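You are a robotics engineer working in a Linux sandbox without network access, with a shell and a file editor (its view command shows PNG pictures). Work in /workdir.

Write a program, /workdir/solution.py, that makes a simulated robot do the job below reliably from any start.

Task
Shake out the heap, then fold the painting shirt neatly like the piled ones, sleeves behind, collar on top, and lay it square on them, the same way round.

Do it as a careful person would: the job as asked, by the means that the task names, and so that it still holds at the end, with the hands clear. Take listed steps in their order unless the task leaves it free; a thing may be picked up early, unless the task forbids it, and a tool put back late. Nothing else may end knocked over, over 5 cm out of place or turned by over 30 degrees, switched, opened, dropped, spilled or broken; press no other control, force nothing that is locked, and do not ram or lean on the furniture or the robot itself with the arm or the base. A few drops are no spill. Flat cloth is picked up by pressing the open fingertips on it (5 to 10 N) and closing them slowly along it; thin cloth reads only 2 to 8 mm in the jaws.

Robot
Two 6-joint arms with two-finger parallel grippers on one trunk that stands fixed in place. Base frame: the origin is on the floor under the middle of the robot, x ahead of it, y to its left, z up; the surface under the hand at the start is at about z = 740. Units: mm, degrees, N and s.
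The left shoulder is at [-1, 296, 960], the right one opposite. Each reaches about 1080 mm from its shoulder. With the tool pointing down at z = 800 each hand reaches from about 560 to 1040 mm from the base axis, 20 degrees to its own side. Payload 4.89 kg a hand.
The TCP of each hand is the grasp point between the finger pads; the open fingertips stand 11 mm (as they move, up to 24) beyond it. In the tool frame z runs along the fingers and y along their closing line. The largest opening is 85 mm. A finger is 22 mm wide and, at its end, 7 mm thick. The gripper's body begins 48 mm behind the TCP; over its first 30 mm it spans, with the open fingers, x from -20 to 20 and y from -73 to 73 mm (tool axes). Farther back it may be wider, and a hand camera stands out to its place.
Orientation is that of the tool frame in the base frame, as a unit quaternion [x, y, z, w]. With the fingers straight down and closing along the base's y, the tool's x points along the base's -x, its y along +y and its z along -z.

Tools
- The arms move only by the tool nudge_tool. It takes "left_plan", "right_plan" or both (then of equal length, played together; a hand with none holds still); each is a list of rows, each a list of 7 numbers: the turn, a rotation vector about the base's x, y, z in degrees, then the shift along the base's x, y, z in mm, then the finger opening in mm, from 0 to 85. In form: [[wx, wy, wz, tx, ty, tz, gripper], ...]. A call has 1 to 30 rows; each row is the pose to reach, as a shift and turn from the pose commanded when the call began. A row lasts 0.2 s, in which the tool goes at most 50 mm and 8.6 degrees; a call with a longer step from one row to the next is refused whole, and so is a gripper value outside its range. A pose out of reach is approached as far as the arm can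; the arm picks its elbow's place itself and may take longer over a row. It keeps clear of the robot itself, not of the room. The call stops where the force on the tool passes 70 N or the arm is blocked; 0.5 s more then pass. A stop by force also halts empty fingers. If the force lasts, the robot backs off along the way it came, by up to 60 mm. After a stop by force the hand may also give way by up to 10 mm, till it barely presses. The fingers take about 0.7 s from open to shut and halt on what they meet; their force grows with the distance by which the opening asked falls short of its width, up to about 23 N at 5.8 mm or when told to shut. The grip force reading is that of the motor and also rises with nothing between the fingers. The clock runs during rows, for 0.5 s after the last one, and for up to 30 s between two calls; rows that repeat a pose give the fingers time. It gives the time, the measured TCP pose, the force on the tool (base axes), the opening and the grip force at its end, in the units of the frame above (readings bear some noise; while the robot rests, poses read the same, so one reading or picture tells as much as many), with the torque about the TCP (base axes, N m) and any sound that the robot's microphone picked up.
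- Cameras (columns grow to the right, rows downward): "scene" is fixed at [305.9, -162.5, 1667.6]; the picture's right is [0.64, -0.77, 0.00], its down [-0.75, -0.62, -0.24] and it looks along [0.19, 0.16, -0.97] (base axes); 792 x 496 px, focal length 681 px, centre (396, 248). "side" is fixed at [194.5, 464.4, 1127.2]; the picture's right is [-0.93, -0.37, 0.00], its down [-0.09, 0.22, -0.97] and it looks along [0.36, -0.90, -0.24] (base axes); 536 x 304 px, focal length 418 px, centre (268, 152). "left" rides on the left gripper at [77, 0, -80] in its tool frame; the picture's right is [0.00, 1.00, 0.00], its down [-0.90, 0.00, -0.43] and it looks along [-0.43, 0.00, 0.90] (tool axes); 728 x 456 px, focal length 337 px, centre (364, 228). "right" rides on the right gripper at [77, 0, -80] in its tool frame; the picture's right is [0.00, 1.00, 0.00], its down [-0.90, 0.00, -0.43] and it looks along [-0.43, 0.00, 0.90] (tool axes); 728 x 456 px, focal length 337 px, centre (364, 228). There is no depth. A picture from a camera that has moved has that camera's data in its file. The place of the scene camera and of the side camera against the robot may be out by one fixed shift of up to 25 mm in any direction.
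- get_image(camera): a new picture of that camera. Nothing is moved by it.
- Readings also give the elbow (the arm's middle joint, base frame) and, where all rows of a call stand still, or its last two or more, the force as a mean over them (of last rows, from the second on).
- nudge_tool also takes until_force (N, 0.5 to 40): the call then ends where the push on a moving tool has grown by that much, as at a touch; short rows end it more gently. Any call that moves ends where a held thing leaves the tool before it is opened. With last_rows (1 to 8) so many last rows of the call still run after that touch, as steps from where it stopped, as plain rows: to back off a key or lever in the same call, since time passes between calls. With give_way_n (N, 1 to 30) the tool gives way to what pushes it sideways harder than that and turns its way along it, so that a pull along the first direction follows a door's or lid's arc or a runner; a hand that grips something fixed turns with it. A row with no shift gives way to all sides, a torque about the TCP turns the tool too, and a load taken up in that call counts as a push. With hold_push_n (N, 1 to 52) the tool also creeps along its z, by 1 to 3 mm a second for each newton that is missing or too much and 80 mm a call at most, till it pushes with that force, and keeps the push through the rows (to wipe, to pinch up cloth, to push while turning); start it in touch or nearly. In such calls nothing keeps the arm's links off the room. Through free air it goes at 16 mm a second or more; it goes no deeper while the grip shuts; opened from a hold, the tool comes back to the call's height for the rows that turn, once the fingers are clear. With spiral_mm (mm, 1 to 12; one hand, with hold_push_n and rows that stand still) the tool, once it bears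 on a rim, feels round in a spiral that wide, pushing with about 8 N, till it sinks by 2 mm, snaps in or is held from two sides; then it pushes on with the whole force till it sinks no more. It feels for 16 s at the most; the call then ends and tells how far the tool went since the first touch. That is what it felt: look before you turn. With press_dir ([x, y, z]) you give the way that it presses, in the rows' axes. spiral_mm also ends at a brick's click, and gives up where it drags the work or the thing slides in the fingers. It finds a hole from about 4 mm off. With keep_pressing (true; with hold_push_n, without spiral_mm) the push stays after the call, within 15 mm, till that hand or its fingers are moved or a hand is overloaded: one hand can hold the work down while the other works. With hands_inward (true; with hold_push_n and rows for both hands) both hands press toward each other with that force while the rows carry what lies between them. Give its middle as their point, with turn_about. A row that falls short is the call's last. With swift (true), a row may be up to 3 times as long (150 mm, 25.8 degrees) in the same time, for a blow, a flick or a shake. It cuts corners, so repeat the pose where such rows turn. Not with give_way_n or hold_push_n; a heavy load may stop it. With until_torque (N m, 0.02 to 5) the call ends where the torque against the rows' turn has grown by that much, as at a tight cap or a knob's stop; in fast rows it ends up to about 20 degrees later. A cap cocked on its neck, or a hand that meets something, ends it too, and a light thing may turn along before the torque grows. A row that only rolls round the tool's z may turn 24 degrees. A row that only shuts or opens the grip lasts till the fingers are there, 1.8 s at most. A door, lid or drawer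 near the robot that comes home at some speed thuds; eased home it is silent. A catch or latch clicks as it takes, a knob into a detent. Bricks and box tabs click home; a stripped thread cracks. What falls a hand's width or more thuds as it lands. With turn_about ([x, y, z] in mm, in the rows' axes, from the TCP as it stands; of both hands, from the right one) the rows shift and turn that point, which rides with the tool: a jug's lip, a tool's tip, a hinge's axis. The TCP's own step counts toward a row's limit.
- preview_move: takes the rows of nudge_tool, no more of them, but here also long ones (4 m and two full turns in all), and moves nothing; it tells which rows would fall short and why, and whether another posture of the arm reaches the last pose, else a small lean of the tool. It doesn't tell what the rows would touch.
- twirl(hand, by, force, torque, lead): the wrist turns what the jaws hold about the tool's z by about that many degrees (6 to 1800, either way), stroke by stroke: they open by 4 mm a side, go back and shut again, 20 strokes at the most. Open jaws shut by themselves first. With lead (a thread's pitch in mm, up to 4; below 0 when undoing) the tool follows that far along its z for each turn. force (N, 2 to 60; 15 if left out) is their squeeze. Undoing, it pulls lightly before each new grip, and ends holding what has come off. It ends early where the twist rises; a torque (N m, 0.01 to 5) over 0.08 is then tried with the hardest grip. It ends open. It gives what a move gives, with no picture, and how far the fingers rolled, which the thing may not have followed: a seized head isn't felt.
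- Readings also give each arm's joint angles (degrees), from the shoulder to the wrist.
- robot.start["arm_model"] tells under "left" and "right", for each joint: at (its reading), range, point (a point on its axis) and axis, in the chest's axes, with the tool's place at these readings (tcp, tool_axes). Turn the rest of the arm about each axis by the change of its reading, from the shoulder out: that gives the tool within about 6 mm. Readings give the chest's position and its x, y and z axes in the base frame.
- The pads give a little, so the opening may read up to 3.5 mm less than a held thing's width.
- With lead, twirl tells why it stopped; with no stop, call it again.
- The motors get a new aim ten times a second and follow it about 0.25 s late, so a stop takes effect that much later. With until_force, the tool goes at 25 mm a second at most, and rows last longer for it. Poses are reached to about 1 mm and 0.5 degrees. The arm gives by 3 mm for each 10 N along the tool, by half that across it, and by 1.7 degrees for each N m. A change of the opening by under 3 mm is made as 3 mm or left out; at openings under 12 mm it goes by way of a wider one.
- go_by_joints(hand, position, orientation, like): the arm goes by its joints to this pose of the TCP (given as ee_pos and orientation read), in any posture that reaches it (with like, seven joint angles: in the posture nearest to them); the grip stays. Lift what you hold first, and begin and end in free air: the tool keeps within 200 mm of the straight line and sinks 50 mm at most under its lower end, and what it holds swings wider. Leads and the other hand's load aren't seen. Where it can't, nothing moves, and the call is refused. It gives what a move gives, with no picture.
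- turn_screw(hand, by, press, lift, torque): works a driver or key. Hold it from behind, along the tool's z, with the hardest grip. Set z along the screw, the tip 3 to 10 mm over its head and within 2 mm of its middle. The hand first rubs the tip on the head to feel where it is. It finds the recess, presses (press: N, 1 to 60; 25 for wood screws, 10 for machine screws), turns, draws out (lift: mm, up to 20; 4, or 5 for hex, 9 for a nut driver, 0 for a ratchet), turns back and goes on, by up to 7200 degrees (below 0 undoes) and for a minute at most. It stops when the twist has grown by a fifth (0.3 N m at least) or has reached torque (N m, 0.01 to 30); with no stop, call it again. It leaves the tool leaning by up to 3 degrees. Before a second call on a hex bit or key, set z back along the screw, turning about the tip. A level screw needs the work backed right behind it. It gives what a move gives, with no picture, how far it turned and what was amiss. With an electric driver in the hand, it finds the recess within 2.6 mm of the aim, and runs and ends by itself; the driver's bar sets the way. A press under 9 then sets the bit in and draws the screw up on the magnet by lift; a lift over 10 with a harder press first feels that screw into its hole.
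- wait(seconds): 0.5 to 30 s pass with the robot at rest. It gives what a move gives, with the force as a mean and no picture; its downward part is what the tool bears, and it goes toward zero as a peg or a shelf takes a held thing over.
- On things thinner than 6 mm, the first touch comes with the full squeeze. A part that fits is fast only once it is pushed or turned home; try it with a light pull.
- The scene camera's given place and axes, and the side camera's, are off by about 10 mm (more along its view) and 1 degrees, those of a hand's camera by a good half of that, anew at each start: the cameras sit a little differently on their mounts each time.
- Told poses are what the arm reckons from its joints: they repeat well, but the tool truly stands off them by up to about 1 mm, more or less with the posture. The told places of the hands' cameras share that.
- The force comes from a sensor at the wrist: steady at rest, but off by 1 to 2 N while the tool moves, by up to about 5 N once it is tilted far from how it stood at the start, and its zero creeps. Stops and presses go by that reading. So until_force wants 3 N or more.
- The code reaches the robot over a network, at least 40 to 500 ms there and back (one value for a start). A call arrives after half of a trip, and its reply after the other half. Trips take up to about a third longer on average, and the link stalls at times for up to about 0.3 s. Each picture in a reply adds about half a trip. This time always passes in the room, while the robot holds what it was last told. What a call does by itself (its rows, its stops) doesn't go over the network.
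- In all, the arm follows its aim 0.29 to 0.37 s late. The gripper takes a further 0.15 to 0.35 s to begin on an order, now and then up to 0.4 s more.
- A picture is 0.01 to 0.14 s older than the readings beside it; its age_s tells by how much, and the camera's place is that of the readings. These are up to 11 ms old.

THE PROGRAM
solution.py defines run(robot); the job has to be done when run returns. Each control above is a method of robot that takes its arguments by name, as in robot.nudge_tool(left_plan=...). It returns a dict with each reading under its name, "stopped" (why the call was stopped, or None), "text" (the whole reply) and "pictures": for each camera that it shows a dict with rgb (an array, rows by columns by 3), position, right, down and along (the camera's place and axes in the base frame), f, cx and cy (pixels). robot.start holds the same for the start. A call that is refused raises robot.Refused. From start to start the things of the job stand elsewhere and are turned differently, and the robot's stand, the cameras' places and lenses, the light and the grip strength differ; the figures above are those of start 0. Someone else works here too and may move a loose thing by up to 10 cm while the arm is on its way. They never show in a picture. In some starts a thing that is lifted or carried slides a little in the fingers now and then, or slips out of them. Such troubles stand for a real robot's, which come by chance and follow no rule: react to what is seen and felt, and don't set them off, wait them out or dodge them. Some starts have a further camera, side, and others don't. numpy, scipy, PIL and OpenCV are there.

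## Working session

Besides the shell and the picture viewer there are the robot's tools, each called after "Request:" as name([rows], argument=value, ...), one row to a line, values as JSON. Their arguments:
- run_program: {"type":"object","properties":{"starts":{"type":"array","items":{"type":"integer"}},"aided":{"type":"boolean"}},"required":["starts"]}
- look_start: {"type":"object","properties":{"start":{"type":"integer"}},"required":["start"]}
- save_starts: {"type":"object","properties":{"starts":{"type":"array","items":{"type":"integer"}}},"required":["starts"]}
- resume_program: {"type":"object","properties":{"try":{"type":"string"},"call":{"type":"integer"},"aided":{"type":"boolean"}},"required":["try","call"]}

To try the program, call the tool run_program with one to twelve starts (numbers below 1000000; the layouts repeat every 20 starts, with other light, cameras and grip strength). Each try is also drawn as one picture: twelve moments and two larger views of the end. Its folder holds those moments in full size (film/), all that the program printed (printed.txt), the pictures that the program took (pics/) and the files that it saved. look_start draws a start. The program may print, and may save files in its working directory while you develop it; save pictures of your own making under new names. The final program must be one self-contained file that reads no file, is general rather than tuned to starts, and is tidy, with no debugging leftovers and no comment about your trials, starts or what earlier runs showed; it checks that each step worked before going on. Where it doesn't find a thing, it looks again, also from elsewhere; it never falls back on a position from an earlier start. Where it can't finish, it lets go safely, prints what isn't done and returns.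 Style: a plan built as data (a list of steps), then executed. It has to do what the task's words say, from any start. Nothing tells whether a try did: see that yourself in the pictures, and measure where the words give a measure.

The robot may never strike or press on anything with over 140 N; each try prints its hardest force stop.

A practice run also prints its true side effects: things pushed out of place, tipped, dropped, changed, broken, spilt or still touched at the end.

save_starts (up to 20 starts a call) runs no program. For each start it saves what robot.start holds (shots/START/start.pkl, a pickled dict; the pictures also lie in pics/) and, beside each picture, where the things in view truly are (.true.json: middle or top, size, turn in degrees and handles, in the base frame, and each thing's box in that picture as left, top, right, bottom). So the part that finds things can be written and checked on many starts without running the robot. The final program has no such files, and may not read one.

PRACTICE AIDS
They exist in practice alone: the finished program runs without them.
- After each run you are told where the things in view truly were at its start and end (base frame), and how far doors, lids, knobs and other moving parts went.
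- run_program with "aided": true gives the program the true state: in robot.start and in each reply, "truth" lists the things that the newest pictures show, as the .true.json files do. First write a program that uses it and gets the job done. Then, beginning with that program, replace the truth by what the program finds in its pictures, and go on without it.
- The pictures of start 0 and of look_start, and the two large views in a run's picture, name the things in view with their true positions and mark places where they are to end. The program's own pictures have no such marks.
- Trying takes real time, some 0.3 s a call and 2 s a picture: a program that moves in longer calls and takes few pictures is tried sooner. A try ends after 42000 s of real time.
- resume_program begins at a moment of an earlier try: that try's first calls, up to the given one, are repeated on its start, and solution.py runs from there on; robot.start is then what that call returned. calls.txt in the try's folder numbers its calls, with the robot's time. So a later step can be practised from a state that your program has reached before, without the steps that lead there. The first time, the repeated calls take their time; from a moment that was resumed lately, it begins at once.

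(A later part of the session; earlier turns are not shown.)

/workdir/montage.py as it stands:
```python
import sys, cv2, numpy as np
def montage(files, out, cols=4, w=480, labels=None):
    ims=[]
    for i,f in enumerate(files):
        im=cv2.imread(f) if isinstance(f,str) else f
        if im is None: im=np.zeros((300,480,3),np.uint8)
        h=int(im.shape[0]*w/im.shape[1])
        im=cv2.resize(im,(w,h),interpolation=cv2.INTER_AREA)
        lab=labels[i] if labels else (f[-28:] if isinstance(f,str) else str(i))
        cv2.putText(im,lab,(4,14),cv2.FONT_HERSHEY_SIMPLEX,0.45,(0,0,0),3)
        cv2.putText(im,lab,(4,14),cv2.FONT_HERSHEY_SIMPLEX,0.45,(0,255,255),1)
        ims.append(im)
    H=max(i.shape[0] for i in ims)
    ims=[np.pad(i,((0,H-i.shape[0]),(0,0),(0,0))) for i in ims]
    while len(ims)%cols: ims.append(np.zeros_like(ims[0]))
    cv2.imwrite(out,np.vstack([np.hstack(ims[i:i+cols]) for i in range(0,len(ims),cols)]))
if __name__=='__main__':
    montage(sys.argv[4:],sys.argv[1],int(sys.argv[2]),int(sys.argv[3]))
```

View /workdir/tmp/m.png

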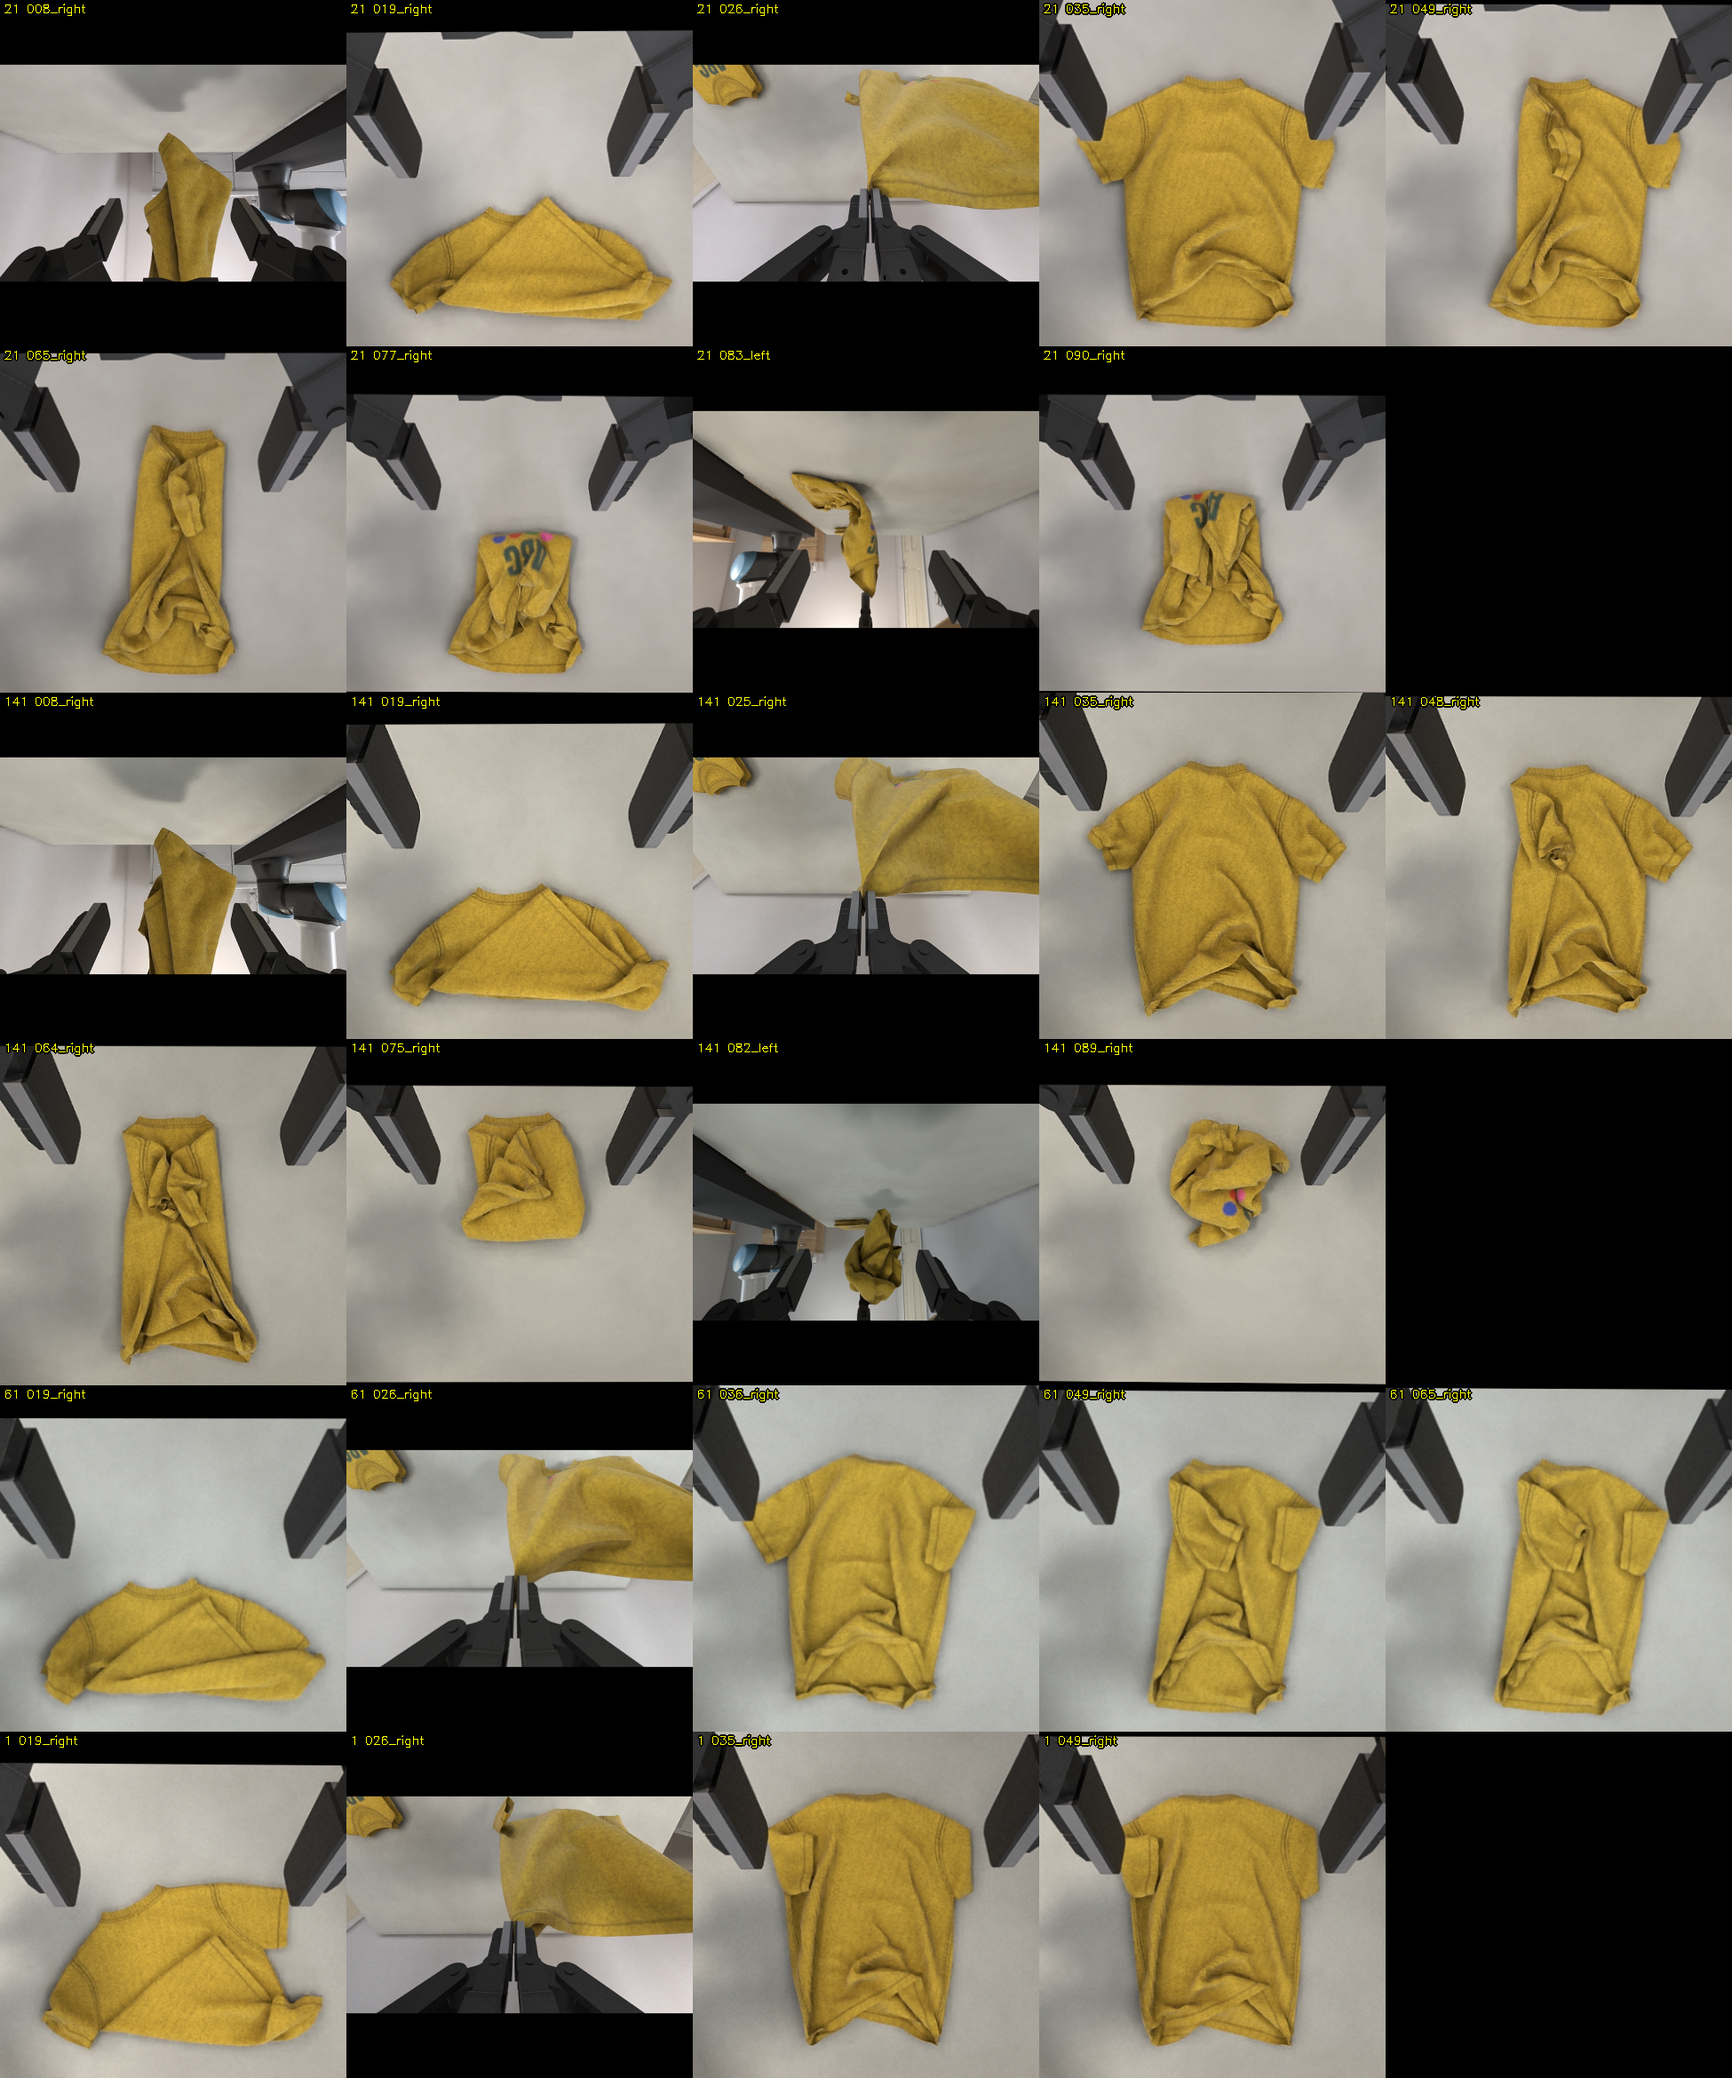

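```bash
cd /workdir; ls; ls runs; cat base.py
```

```text
base.py
exp.py
geo.py
kin.py
montage.py
pics
runs
sheet.py
shots
solution.py
start0
tmp
002_start1
003_start1
004_start1
004_start2
004_start7
005_start1
005_start21
005_start41
005_start61
006_start1
007_start1
008_start1
009_start1
009_start101
009_start121
009_start141
009_start161
009_start181
009_start201
009_start21
009_start221
009_start41
009_start61
009_start81
import numpy as np, cv2, time, json
from scipy.spatial.transform import Rotation as Rot, Slerp
HANDS=('left','right')
DOWN=Rot.from_quat([0,1,0,0])
def ori(yaw=0,pitch=0,roll=0):
    # yaw about z; pitch>0 swings the fingers toward +x (before yaw); roll>0 swings them toward +y
    return Rot.from_euler('z',yaw,degrees=True)*Rot.from_euler('y',-pitch,degrees=True)*Rot.from_euler('x',roll,degrees=True)*DOWN
class Bot:
    def __init__(s,robot):
        s.r=robot; s.last=robot.start; s.t0=time.time()
        s.grip={h:(85.0 if robot.start[h+'_grip_width']>80 else (0.0 if robot.start[h+'_grip_width']<12 else robot.start[h+'_grip_width'])) for h in HANDS}
        s.truth=robot.start.get('truth')
    def pos(s,h): return np.array(s.last[h+'_ee_pos'],float)
    def rot(s,h): return Rot.from_quat(s.last[h+'_orientation'])
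    def take(s,rep):
        s.last=rep
        if rep.get('truth'): s.truth=rep['truth']
        return rep
    def say(s,tag=''):
        l=s.last
        print(f"[{tag}] t={l['time']} stop={l.get('stopped')}",*[f"{h[0]}:{l[h+'_ee_pos']} F{l[h+'_wrist_force']} g{l[h+'_grip_width']}" for h in HANDS],flush=True)
    def shirt(s):
        for t in s.truth or []:
            if 'own_corners' in t: return t
    def rows(s,plans,**kw):
        # plans: hand -> list of (pos, rot, grip), absolute
        n=len(next(iter(plans.values())))
        for a in range(0,n,30):
            args={}
            for h,pl in plans.items():
                p0,r0=s.pos(h),s.rot(h)
                args[h+'_plan']=[[*map(float,(r*r0.inv()).as_rotvec(degrees=True)),*map(float,np.asarray(p)-p0),float(g)] for p,r,g in pl[a:a+30]]
                s.grip[h]=pl[min(a+29,n-1)][2]
            s.take(s.r.nudge_tool(**args,**kw))
            if s.last.get('stopped'): break
        return s.last
    def path(s,ways,step=45,turn=8,hold=0,**kw):
        # ways: hand -> list of waypoints (pos|None, rot|None, grip|None)
        cur={h:(s.pos(h),s.rot(h),s.grip[h]) for h in ways}
        plans={h:[] for h in ways}
        for k in range(len(next(iter(ways.values())))):
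            nxt={}
            n=1
            for h,w in ways.items():
                wk=list(w[k])+[None]*3
                p=cur[h][0] if wk[0] is None else np.asarray(wk[0],float)
                r=cur[h][1] if wk[1] is None else wk[1]
                g=cur[h][2] if wk[2] is None else wk[2]
                nxt[h]=(p,r,g)
                n=max(n,int(np.ceil(np.linalg.norm(p-cur[h][0])/step)),int(np.ceil(np.degrees((r*cur[h][1].inv()).magnitude())/turn)))
            for h in ways:
                (p0,r0,g0),(p,r,g)=cur[h],nxt[h]
                v=(r*r0.inv()).as_rotvec()
                for i in range(1,n+1):
                    plans[h].append((p0+(p-p0)*i/n,Rot.from_rotvec(v*i/n)*r0,g))
            cur=nxt
        for h in ways: plans[h]+=[plans[h][-1]]*hold
        return s.rows(plans,**kw)
    def go(s,left=None,right=None,**kw):
        return s.path({h:[w] for h,w in (('left',left),('right',right)) if w is not None},**kw)
    def pic(s,cam):
        rep=s.r.get_image(camera=cam)
        if rep.get('truth'): s.truth=rep['truth']
        return rep['pictures'][cam]
    def pinch(s,h,xy,yaw=0,open_=50,push=7,ztop=800,rows=8):
        s.go(**{h:([xy[0],xy[1],ztop],ori(yaw),open_)})
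        s.go(**{h:([xy[0],xy[1],740],)},step=10,until_force=5); s.say('touch')
        p,r=s.pos(h),s.rot(h)
        s.rows({h:[(p,r,open_*(1-i/rows)) for i in range(rows+1)]+[(p,r,0)]*2},hold_push_n=push); s.say('pinched')
import pickle,os
def which(robot):
    for i in range(20):
        try: d=pickle.load(open(f'/workdir/shots/{i}/start.pkl','rb'))
        except Exception as e: print('no read',e); return None
        if np.allclose(d['left_ee_pos'],robot.start['left_ee_pos'],atol=1.5) and np.allclose(d['right_ee_pos'],robot.start['right_ee_pos'],atol=1.5): return i
def variant():
    import re
    return int(re.search(r'start(\d+)',os.getcwd()).group(1))
def brief(b):
    s=b.shirt()
    return s and (s['own_corners'],s['neck'],s['lies_open'],s['top_z'])
def touch2(b,pts,yaws,open_=50,push=7,rows=4,ztop=790):
    b.go(**{h:([p[0],p[1],ztop],ori(yaws[h]),open_) for h,p in pts.items()})
    for h,p in pts.items():
        b.go(**{h:([p[0],p[1],745],)},step=10,until_force=4); b.say('touch')
    b.rows({h:[(b.pos(h),b.rot(h),open_*(1-i/rows)) for i in range(1,rows+1)] for h in pts},hold_push_n=push); b.say('pinched')
def topview(b,h='right',x=560,y=-100,z=1200):
    if h=='right': b.go(left=([450,400,1050],ori()),right=([x-80,y,z],ori(0,-15)))
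    else: b.go(right=([450,-450,1050],ori()),left=([x-80,y,z],ori(0,-15)))
    return b.pic(h)
def both(b,pts,yl,yr,**kw):
    return b.path({'left':[([x,yl,z],) for x,z in pts],'right':[([x,yr,z],) for x,z in pts]},**kw)
def shake(b,x,z,yl,yr):
    pts=[]
    for k in range(2): pts+=[(x+70,z+20),(x-70,z-20)]
    both(b,pts+[(x,z)],yl,yr,step=148,swift=True,hold=3)
def lay(b,yl,yr,Lh,x0=290,x1=760,open_=35):
    both(b,[(x0,740+Lh+20)],yl,yr)
    both(b,[(x0+60,740+Lh-25),(x0+160,740+Lh-115),(x1-30,795),(x1,772)],yl,yr)
    b.go(left=(None,None,open_),right=(None,None,open_))
    both(b,[(x1,860)],yl,yr)
def top(b,x=540,y=-60,z=1200,near=None):
    b.go(left=([450,400,1050],ori(),85),right=([x,y,z],ori(0,-25),85)); p=b.pic('right'); print(brief(b),flush=True)
    return p
TIP=24.0; TABLE=741.0
def tcp(tip,R): return np.asarray(tip,float)-R.apply([0,0,TIP])
def yaw_for(camdir):
    y=np.degrees(np.arctan2(-camdir[1],-camdir[0]))
    return y+360 if y<-135 else y
def unit(v): v=np.asarray(v,float); return v/np.linalg.norm(v)
def pinchn(b,spec,open_=30,push=7,z0=TABLE,rows=1,clear=60):
    # spec: hand -> (xy, R)
    def low(R): return 11*abs(R.apply([1,0,0])[2])
    b.path({h:[(tcp([p[0],p[1],z0+clear],R),R,open_),(tcp([p[0],p[1],z0+low(R)+5],R),R,open_)] for h,(p,R) in spec.items()})
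    b.rows({h:[(b.pos(h),b.rot(h),open_)]*2+[(b.pos(h),b.rot(h),open_*(1-i/rows)) for i in range(1,rows+1)] for h in spec},hold_push_n=push,press_dir=[0,0,-1]); b.say('pinched')
def frame(b):
    s=b.shirt(); oc=np.array(s['own_corners'])[:,:2]; n=np.array(s['neck'])[:2]
    hm=oc[:2].mean(0); a=unit(hm-n); l=np.array([-a[1],a[0]])
    if l[1]<0: l=-l
    return oc,n,hm,a,l
def side_fold(b,n,a,l,s,grips,half=92,k=0.7,p0=0,p1=-45,open_=30,zend=14):
    # grips: hand -> xy
    out=l*s; yw=yaw_for(out)
    R0=ori(yw,p0)
    b.go(**{h:([p[0],p[1],900],R0,open_) for h,p in grips.items()})
    pinchn(b,{h:(p,R0) for h,p in grips.items()},open_)
    plans={h:[] for h in grips}; N=14
    for h,p in grips.items():
        r=(p-n)@out-half; foot=p-r*out
        for i in range(1,N+1):
            t=i/N; th=np.pi*t
            q=foot+out*(r*np.cos(th)+11*t); z=TABLE+k*r*np.sin(th)+(zend+8)*min(1,t*2)
            R=ori(yw,p0+(p1-p0)*t)
            plans[h].append((tcp([q[0],q[1],z],R),R,0))
    b.rows(plans); b.say('folded')
    b.go(**{h:(None,None,open_) for h in grips})
    b.path({h:[(b.pos(h)-b.rot(h).apply([0,0,40]),),(b.pos(h)-b.rot(h).apply([0,0,40])+[0,0,80],)] for h in grips})
def lean(R,d,deg):
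    return Rot.from_rotvec(np.radians(deg)*np.array([-d[1],d[0],0.0]))*R
PARK={'left':[430,370,1000],'right':[430,-420,1020]}
def near_yaw(y,ref): return y+360*round((ref-y)/360)
def cur_yaw(b,h):
    q=b.last[h+'_joint angles']; 
    return q[6]-q[0] if h=='left' else q[0]-q[6]
def travel(b,**spec):
    # spec: hand -> (pos, yaw, leanvec, grip); turns by yaw the stated way round
    ways={}
    for h,(p,yaw,R,g) in spec.items():
        y0=cur_yaw(b,h); p0=b.pos(h)
        ways[h]=[((p0+np.asarray(p))/2,ori((y0+yaw)/2),g),(p,R,g)]
    b.path(ways,turn=24,step=70,swift=True)
def park(b,*hs):
    travel(b,**{h:(PARK[h],0,ori(),30) for h in hs})
def view(b,x=540,y=-20,z=1150):
    travel(b,right=([x,y,z],0,ori(0,-25),85)); p=b.pic('right'); print('VIEW',brief(b),flush=True)
    return p
def release(b,hs,open_=30,back=40):
    b.go(**{h:(None,None,open_) for h in hs})
    b.path({h:[(b.pos(h)-b.rot(h).apply([0,0,back]),),(b.pos(h)-b.rot(h).apply([0,0,back])+[0,0,80],)] for h in hs})
def turn_over(b,spec,line_pt,out,p0,p1,k=0.7,zend=20,N=14,slack=11):
    # spec: hand -> (xy, upright R); flips about the line through line_pt normal to out
    plans={h:[] for h in spec}
    for h,(p,R0) in spec.items():
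        r=(p-line_pt)@out; foot=p-r*out
        for i in range(1,N+1):
            t=i/N; th=np.pi*t
            q=foot+out*(r*np.cos(th)+slack*t); z=TABLE+k*r*np.sin(th)+zend*min(1,t*2)
            R=lean(R0,out,p0+(p1-p0)*t)
            plans[h].append((tcp([q[0],q[1],z],R),R,0))
    b.rows(plans); b.say('folded')
def aided_open(b):
    c=np.array(b.shirt()['centre']); A=np.array([c[0]-45,c[1]+80])
    b.go(left=([A[0],A[1]+20,900],ori(),40),right=([450,-350,950],ori(),85))
    pinchn(b,{'left':(A,ori())},open_=40,z0=743)
    b.path({'left':[([450,100,1000],),([480,60,1290],)]},hold=2)
    R=ori(90,55); ax=R.apply([0,0,1])
    b.go(right=([480,-150,950],R,85)); b.pic('right')
    T=np.array(b.shirt()['own_corners'])[3]
    b.path({'right':[(T+[0,0,20]-ax*100,R,85),(T+[0,0,20]+ax*5,R,85)]})
    b.go(right=(None,None,0)); b.say('grasp')
    b.go(left=([560,190,1150],ori(0,0,-30)),right=([560,-235,1150],ori(90,30))); b.say('spread')
    both(b,[(640,1070),(600,1010),(350,790)],190,-235)
    b.go(left=(None,None,50),right=(None,None,50))
    b.go(left=(PARK['left'],ori()),right=([400,-300,950],ori(60)))
    view(b,480,-20,1120)
```

```bash
cd /workdir; cat exp.py; cat geo.py; cat sheet.py; cat kin.py
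```

```text
def run(robot):
    b=Bot(robot); i=variant()//20; H,S,C=i%4,i%3,i//3
    print('H,S,C',H,S,C)
    aided_open(b)
    oc=np.array(b.shirt()['own_corners'])[:2,:2]; L,R=sorted(oc,key=lambda p:-p[1]); l=unit(L-R); a=np.array([l[1],-l[0]]); yw=np.degrees(np.arctan2(a[1],a[0]))
    inset,op,p0,dy=[(10,24,45,0),(6,24,25,0),(6,40,0,90),(10,24,0,0)][H]
    side=12 if dy else op/2+4
    spec={'left':(L-a*inset-l*side,lean(ori(yw-dy),a,p0)),'right':(R-a*inset+l*side,lean(ori(yw+dy),a,p0))}
    b.go(**{h:([p[0],p[1],900],r,op) for h,(p,r) in spec.items()})
    pinchn(b,spec,op)
    w=np.linalg.norm(spec['left'][0]-spec['right'][0])/2+2; yl,yr=w-20,-w-20
    def pth(pts,**kw):
        b.path({h:[(tcp([x,y,z],lean(ori(s*dy),[-1,0],p)),lean(ori(s*dy),[-1,0],p)) for x,z,p in pts] for h,y,s in (('left',yl,-1),('right',yr,1))},**kw)
    pth([(540,950,0),(500,1210,10)]); b.pic('right')
    pth([(570,1230,10),(430,1190,10)]*2+[(500,1210,10)],step=148,swift=True,hold=2); print(brief(b))
    e=45 if dy else 35
    pth([(750,1185,50),(700,1140,50),(600,1045,45),(335,790,e),(305,758,e)]); b.say('laid')
    release(b,HANDS,op); park(b,'left'); view(b)
    oc,n,hm,a,l=frame(b)
    for s in (1,-1):
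        out=l*s
        tip=max(oc[2:],key=lambda p:p@out); hem=max(oc[:2],key=lambda p:p@out)
        if (tip-n)@out<205: print('sleeve not out',s); tip=n+a*95+out*215
        inset,op,p0,dy=[(8,24,25,0),(8,24,0,0),(6,40,0,90)][S]
        g_s=tip+a*34-out*(17+inset+4); g_h=hem-a*(12 if dy else op/2+4)-out*inset
        yw=yaw_for(out) if not dy else 0
        R0=ori(yw); R1=lean(R0,out,p0)
        far,near=('right','left') if s>0 else ('left','right')
        if s>0: travel(b,right=([*g_s,900],yw,R1,op))
        else:
            park(b,'right'); travel(b,left=([*g_s,900],yw,R1,op))
        travel(b,**{near:([*g_h,880],yw,R1,op)})
        pinchn(b,{far:(g_s,R1),near:(g_h,R1)},op)
        turn_over(b,{far:(g_s,R0),near:(g_h,R0)},n+out*92,out,p0,-60 if not dy else -50)
        release(b,HANDS,op); park(b,near)
        if s<0: park(b,far)
        view(b,540,-20,1100)
    oc,n,hm,a,l=frame(b)
    mid=(n-a*16+hm)/2
    out=-a if C<2 else a
    if C%2==0:
        g=n+a*12 if C==0 else hm-a*10
        yw=0 if C==0 else 180
        R0=ori(yw+np.degrees(np.arctan2(-a[1],-a[0]))); p0,p1=(40,-35) if C==0 else (30,-35)
        if C==2: R0=ori(np.degrees(np.arctan2(-a[1],-a[0]))); p0,p1=30,-45; yw=0
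        travel(b,right=([*g,900],yw,lean(R0,out,p0),30))
        pinchn(b,{'right':(g,lean(R0,out,p0))},30)
        turn_over(b,{'right':(g,R0)},mid+a*5,out,p0,p1,N=18,zend=28); hs=['right']
    else:
        g=n+a*26 if C==1 else hm-a*18
        spec={'left':(g+l*74,lean(ori(-90),l,22)),'right':(g-l*74,lean(ori(90),-l,22))}
        travel(b,right=([*(g-l*100),880],90,spec['right'][1],30),left=([*(g+l*100),880],-90,spec['left'][1],30))
        pinchn(b,spec,30,z0=744)
        turn_over(b,spec,mid+a*5,out,0,-45,N=18,zend=28); hs=HANDS
    release(b,hs); park(b,'left'); view(b,520,-20,1020)
    sh=b.shirt(); print(sh)
    if C<2: g=mid+a*165
    else: g=mid-a*18
    travel(b,right=([*g,880],0,ori(),40)); pinchn(b,{'right':(g,ori())},40,z0=752)
    b.go(right=([480,-20,1050],),left=([480,330,950],ori(-90,50),85),hold=2); b.say('lifted'); b.pic('left'); print(brief(b))
    d=-1 if C<2 else 1
    b.path({'right':[([500-d*90,-20,985],),([500-d*40,-20,930],),([500+d*100,-20,785],)]})
    release(b,['right'],40); park(b,'left'); view(b,520,-20,1020); print(b.shirt())
import numpy as np, cv2, json
def load_pic(path):
    d=json.load(open(path.replace('.png','.json')))
    for k in ('position','right','down','along'): d[k]=np.array(d[k],float)
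    d['rgb']=cv2.imread(path)[:,:,::-1].copy()
    return d
def project(p,P):
    D=np.asarray(P,float)-p['position']
    z=D@p['along']
    return np.stack([p['cx']+p['f']*(D@p['right'])/z,p['cy']+p['f']*(D@p['down'])/z],-1)
def backproject(p,uv,z):
    uv=np.asarray(uv,float)
    d=p['along']+((uv[...,0:1]-p['cx'])*p['right']+(uv[...,1:2]-p['cy'])*p['down'])/p['f']
    t=(z-p['position'][2])/d[...,2:3]
    return p['position']+t*d
def ortho(p,z=740,x=(100,1100),y=(-900,500),s=2.0,grid=True):
    xs=np.arange(x[1],x[0],-s); ys=np.arange(y[1],y[0],-s)
    X,Y=np.meshgrid(xs,ys,indexing='ij')
    P=np.stack([X,Y,np.full_like(X,z)],-1)
    uv=project(p,P).astype(np.float32)
    uv[((P-p['position'])@p['along'])<1]=-10
    im=cv2.remap(p['rgb'][:,:,::-1].copy(),uv[...,0]-.5,uv[...,1]-.5,cv2.INTER_LINEAR)
    if grid:
        ov=im.copy()
        for gx in range(int(np.ceil(x[0]/100))*100,int(x[1]),100):
            r=int((x[1]-gx)/s); cv2.line(ov,(0,r),(im.shape[1],r),(255,0,0),1); cv2.putText(im,str(gx),(2,r-2),0,0.4,(0,0,255),1);cv2.putText(ov,str(gx),(2,r-2),0,0.4,(0,0,255),1)
        for gy in range(int(np.ceil(y[0]/100))*100,int(y[1]),100):
            c=int((y[1]-gy)/s); cv2.line(ov,(c,0),(c,im.shape[0]),(255,0,0),1); cv2.putText(im,str(gy),(c+2,im.shape[0]-4),0,0.4,(0,0,255),1);cv2.putText(ov,str(gy),(c+2,im.shape[0]-4),0,0.4,(0,0,255),1)
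        im=cv2.addWeighted(im,.75,ov,.25,0)
    return im
import sys,glob,os
from geo import *
from montage import montage
def tile(f,x=(230,830),y=(-320,280),s=1.5):
    p=load_pic(f)
    if p['along'][2]<-0.93 and p['position'][2]>1000 and 'scene' not in f: return ortho(p,z=745,x=x,y=y,s=s,grid=False)
    im=p['rgb'][:,:,::-1]; H,W=im.shape[:2]; o=np.zeros((W,W,3),np.uint8); o[(W-H)//2:(W-H)//2+H]=im; return o
if __name__=='__main__':
    cols,w=int(sys.argv[1]),int(sys.argv[2]); ims=[];labs=[]
    for d in sys.argv[3:]:
        sl=slice(None)
        if ':' in d: d,a,bb=d.split(':'); sl=slice(int(a) if a else None,int(bb) if bb else None)
        fs=[f for f in sorted(glob.glob(f'runs/{d}/pics/*.png'),key=lambda f:int(os.path.basename(f).split('_')[0])) if '/000_' not in f][sl]
        for f in fs: ims.append(tile(f)); labs.append(d.split('start')[1]+' '+os.path.basename(f)[:-4])
        while len(ims)%cols: ims.append(np.zeros((10,10,3),np.uint8)); labs.append('')
    montage(ims,'tmp/m.png',cols,w,labs)
import numpy as np, pickle
from scipy.spatial.transform import Rotation as Rot
from base import ori, tcp
M=pickle.load(open('/workdir/shots/1/start.pkl','rb'))['arm_model']
IDX=[0,1,3,4,5,6]
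def fk(h,q):
    m=M[h]; R=np.eye(3); t=np.zeros(3); pts=[]; axs=[]
    for j,i in enumerate(IDX):
        p=np.array(m['point'][i]); a=np.array(m['axis'][i]); a=a/np.linalg.norm(a)
        pts.append(R@p+t+[0,0,960]); axs.append(R@a)
        Rj=Rot.from_rotvec(a*np.radians(q[j]-m['at'][i])).as_matrix()
        t=R@(p-Rj@p)+t; R=R@Rj
    return R@np.array(m['tcp'])+t+[0,0,960], R@np.array(m['tool_axes']).T, np.array(pts), np.array(axs)
def q0(h): return np.array([M[h]['at'][i] for i in IDX],float)
def ik(h,p,R,q=None):
    q=q0(h) if q is None else q.copy()
    pc,Rc,_,_=fk(h,q); v=(R*Rot.from_matrix(Rc).inv()).as_rotvec(); p=np.asarray(p,float)
    n=int(max(1,np.linalg.norm(p-pc)/60,np.linalg.norm(v)/.2))
    lo,hi=np.array([M[h]['range'][i] for i in IDX]).T
    for k in range(1,n+1):
        pt=pc+(p-pc)*k/n; Rt=Rot.from_rotvec(v*k/n)*Rot.from_matrix(Rc)
        for it in range(4 if k<n else 25):
            P,Rm,pts,axs=fk(h,q)
            e=np.r_[pt-P,200*(Rt*Rot.from_matrix(Rm).inv()).as_rotvec()]
            if np.linalg.norm(e)<.1: break
            J=np.vstack([np.cross(axs,P-pts).T,200*axs.T])
            q=np.clip(q+np.degrees(np.clip(np.linalg.solve(J.T@J+100*np.eye(6),J.T@e),-.3,.3)),lo,hi)
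    return q,np.linalg.norm(e)
def caps(h,q):
    P,R,p,a=fk(h,q); z=R[:,2]
    sh=p[1]; el_up=p[2]+a[1]*((sh-p[2])@a[1]); w1=p[3]; el_f=p[2]+a[1]*((w1-p[2])@a[1])
    return [('base',p[0]-[0,0,160],p[0]+[0,0,50],70),('sh',p[0],sh,68),('upper',sh,el_up,58),('elbow',el_up,el_f,62),('fore',el_f,w1,45),
            ('w1',w1,p[4],45),('w2',p[4],p[5],45),('w3',p[5]-z*20,P-z*110,42),('grip',P-z*110,P-z*40,42),('cam',P+R@[77,0,-80],P+R@[40,0,-100],25)]
def segd(a,b,c,d):
    s=np.linspace(0,1,15)[:,None]; A=a+(b-a)*s; B=c+(d-c)*s
    return np.linalg.norm(A[:,None]-B[None],axis=2).min()
def clear(ql,qr):
    return min((round(segd(a[1],a[2],b[1],b[2])-a[3]-b[3]),a[0],b[0]) for a in caps('left',ql) for b in caps('right',qr))
def selfclear(h,q):
    c=caps(h,q)
    return min((round(segd(a[1],a[2],b[1],b[2])-a[3]-b[3]),a[0],b[0]) for a in c[:3] for b in c[5:])
def floor(h,q):
    return min((round(min(c[1][2],c[2][2])-c[3]-740),c[0]) for c in caps(h,q)[4:] if c[0]!='grip')
if __name__=='__main__':
    for far in ('right','left'):
        near='left' if far=='right' else 'right'
        for s in (1,-1):
            for (ys,yh,p) in ((210,145,30),(92,92,-15),(-15,50,-60)):
                R=ori(-90*s,p)
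                qs={far:ik(far,tcp([590,-20+s*ys,750],R),R),near:ik(near,tcp([310,-20+s*yh,750],R),R)}
                print(far,s,p,clear(qs['left'][0],qs['right'][0]),*[(h,np.round(q[0]).astype(int).tolist(),round(q[1]),floor(h,q[0]),selfclear(h,q[0])) for h,q in qs.items()])
```

View /workdir/start0/pics/000_scene.png

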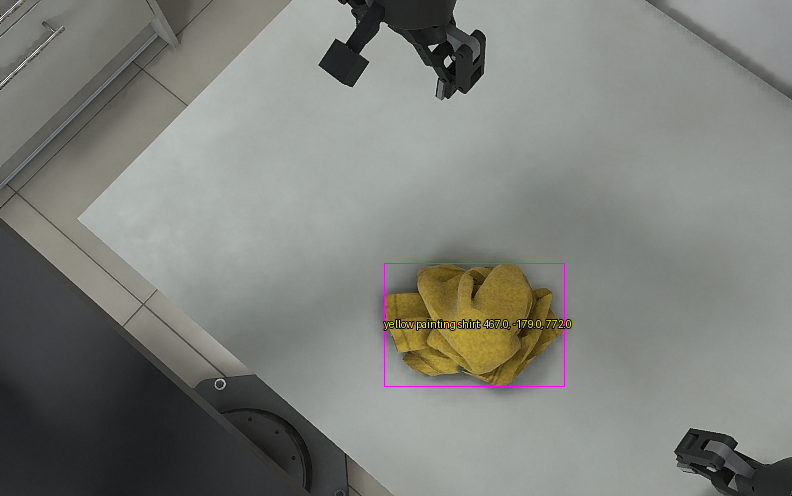

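```bash
cd /workdir; python3 sheet.py 6 300 009_start1 009_start21 009_start41 009_start61; cat shots/1/pics/000_scene.true.json | head -80
```

```text
{"time_s": 0.0, "things": [{"name": "yellow painting shirt", "centre": [417.0, -129.0, 772.0], "corners": [[318.0, -85.0, 742.0], [488.0, -228.0, 744.0], [518.0, -180.0, 744.0], [369.0, -12.0, 748.0]], "top_z": 851.0, "own_corners": [[496.0, -124.0, 741.0], [424.0, -133.0, 741.0], [368.0, -31.0, 741.0], [472.0, -206.0, 741.0]], "lies_open": 0.2, "neck": [333.0, -107.0, 745.0], "box": [352, 202, 453, 313]}, {"name": "folded painting shirt", "centre": [409.0, -575.0, 771.0], "size": [189.0, 229.0, 21.0], "yaw": -74.0, "tilt": 0, "foot_top_z": [761.0, 782.0], "box": [567, 141, 699, 264]}, {"name": "folded painting shirt", "centre": [419.0, -563.0, 750.0], "size": [189.0, 229.0, 21.0], "yaw": -77.0, "tilt": 0, "foot_top_z": [738.0, 762.0], "box": [561, 147, 627, 266]}]}
```

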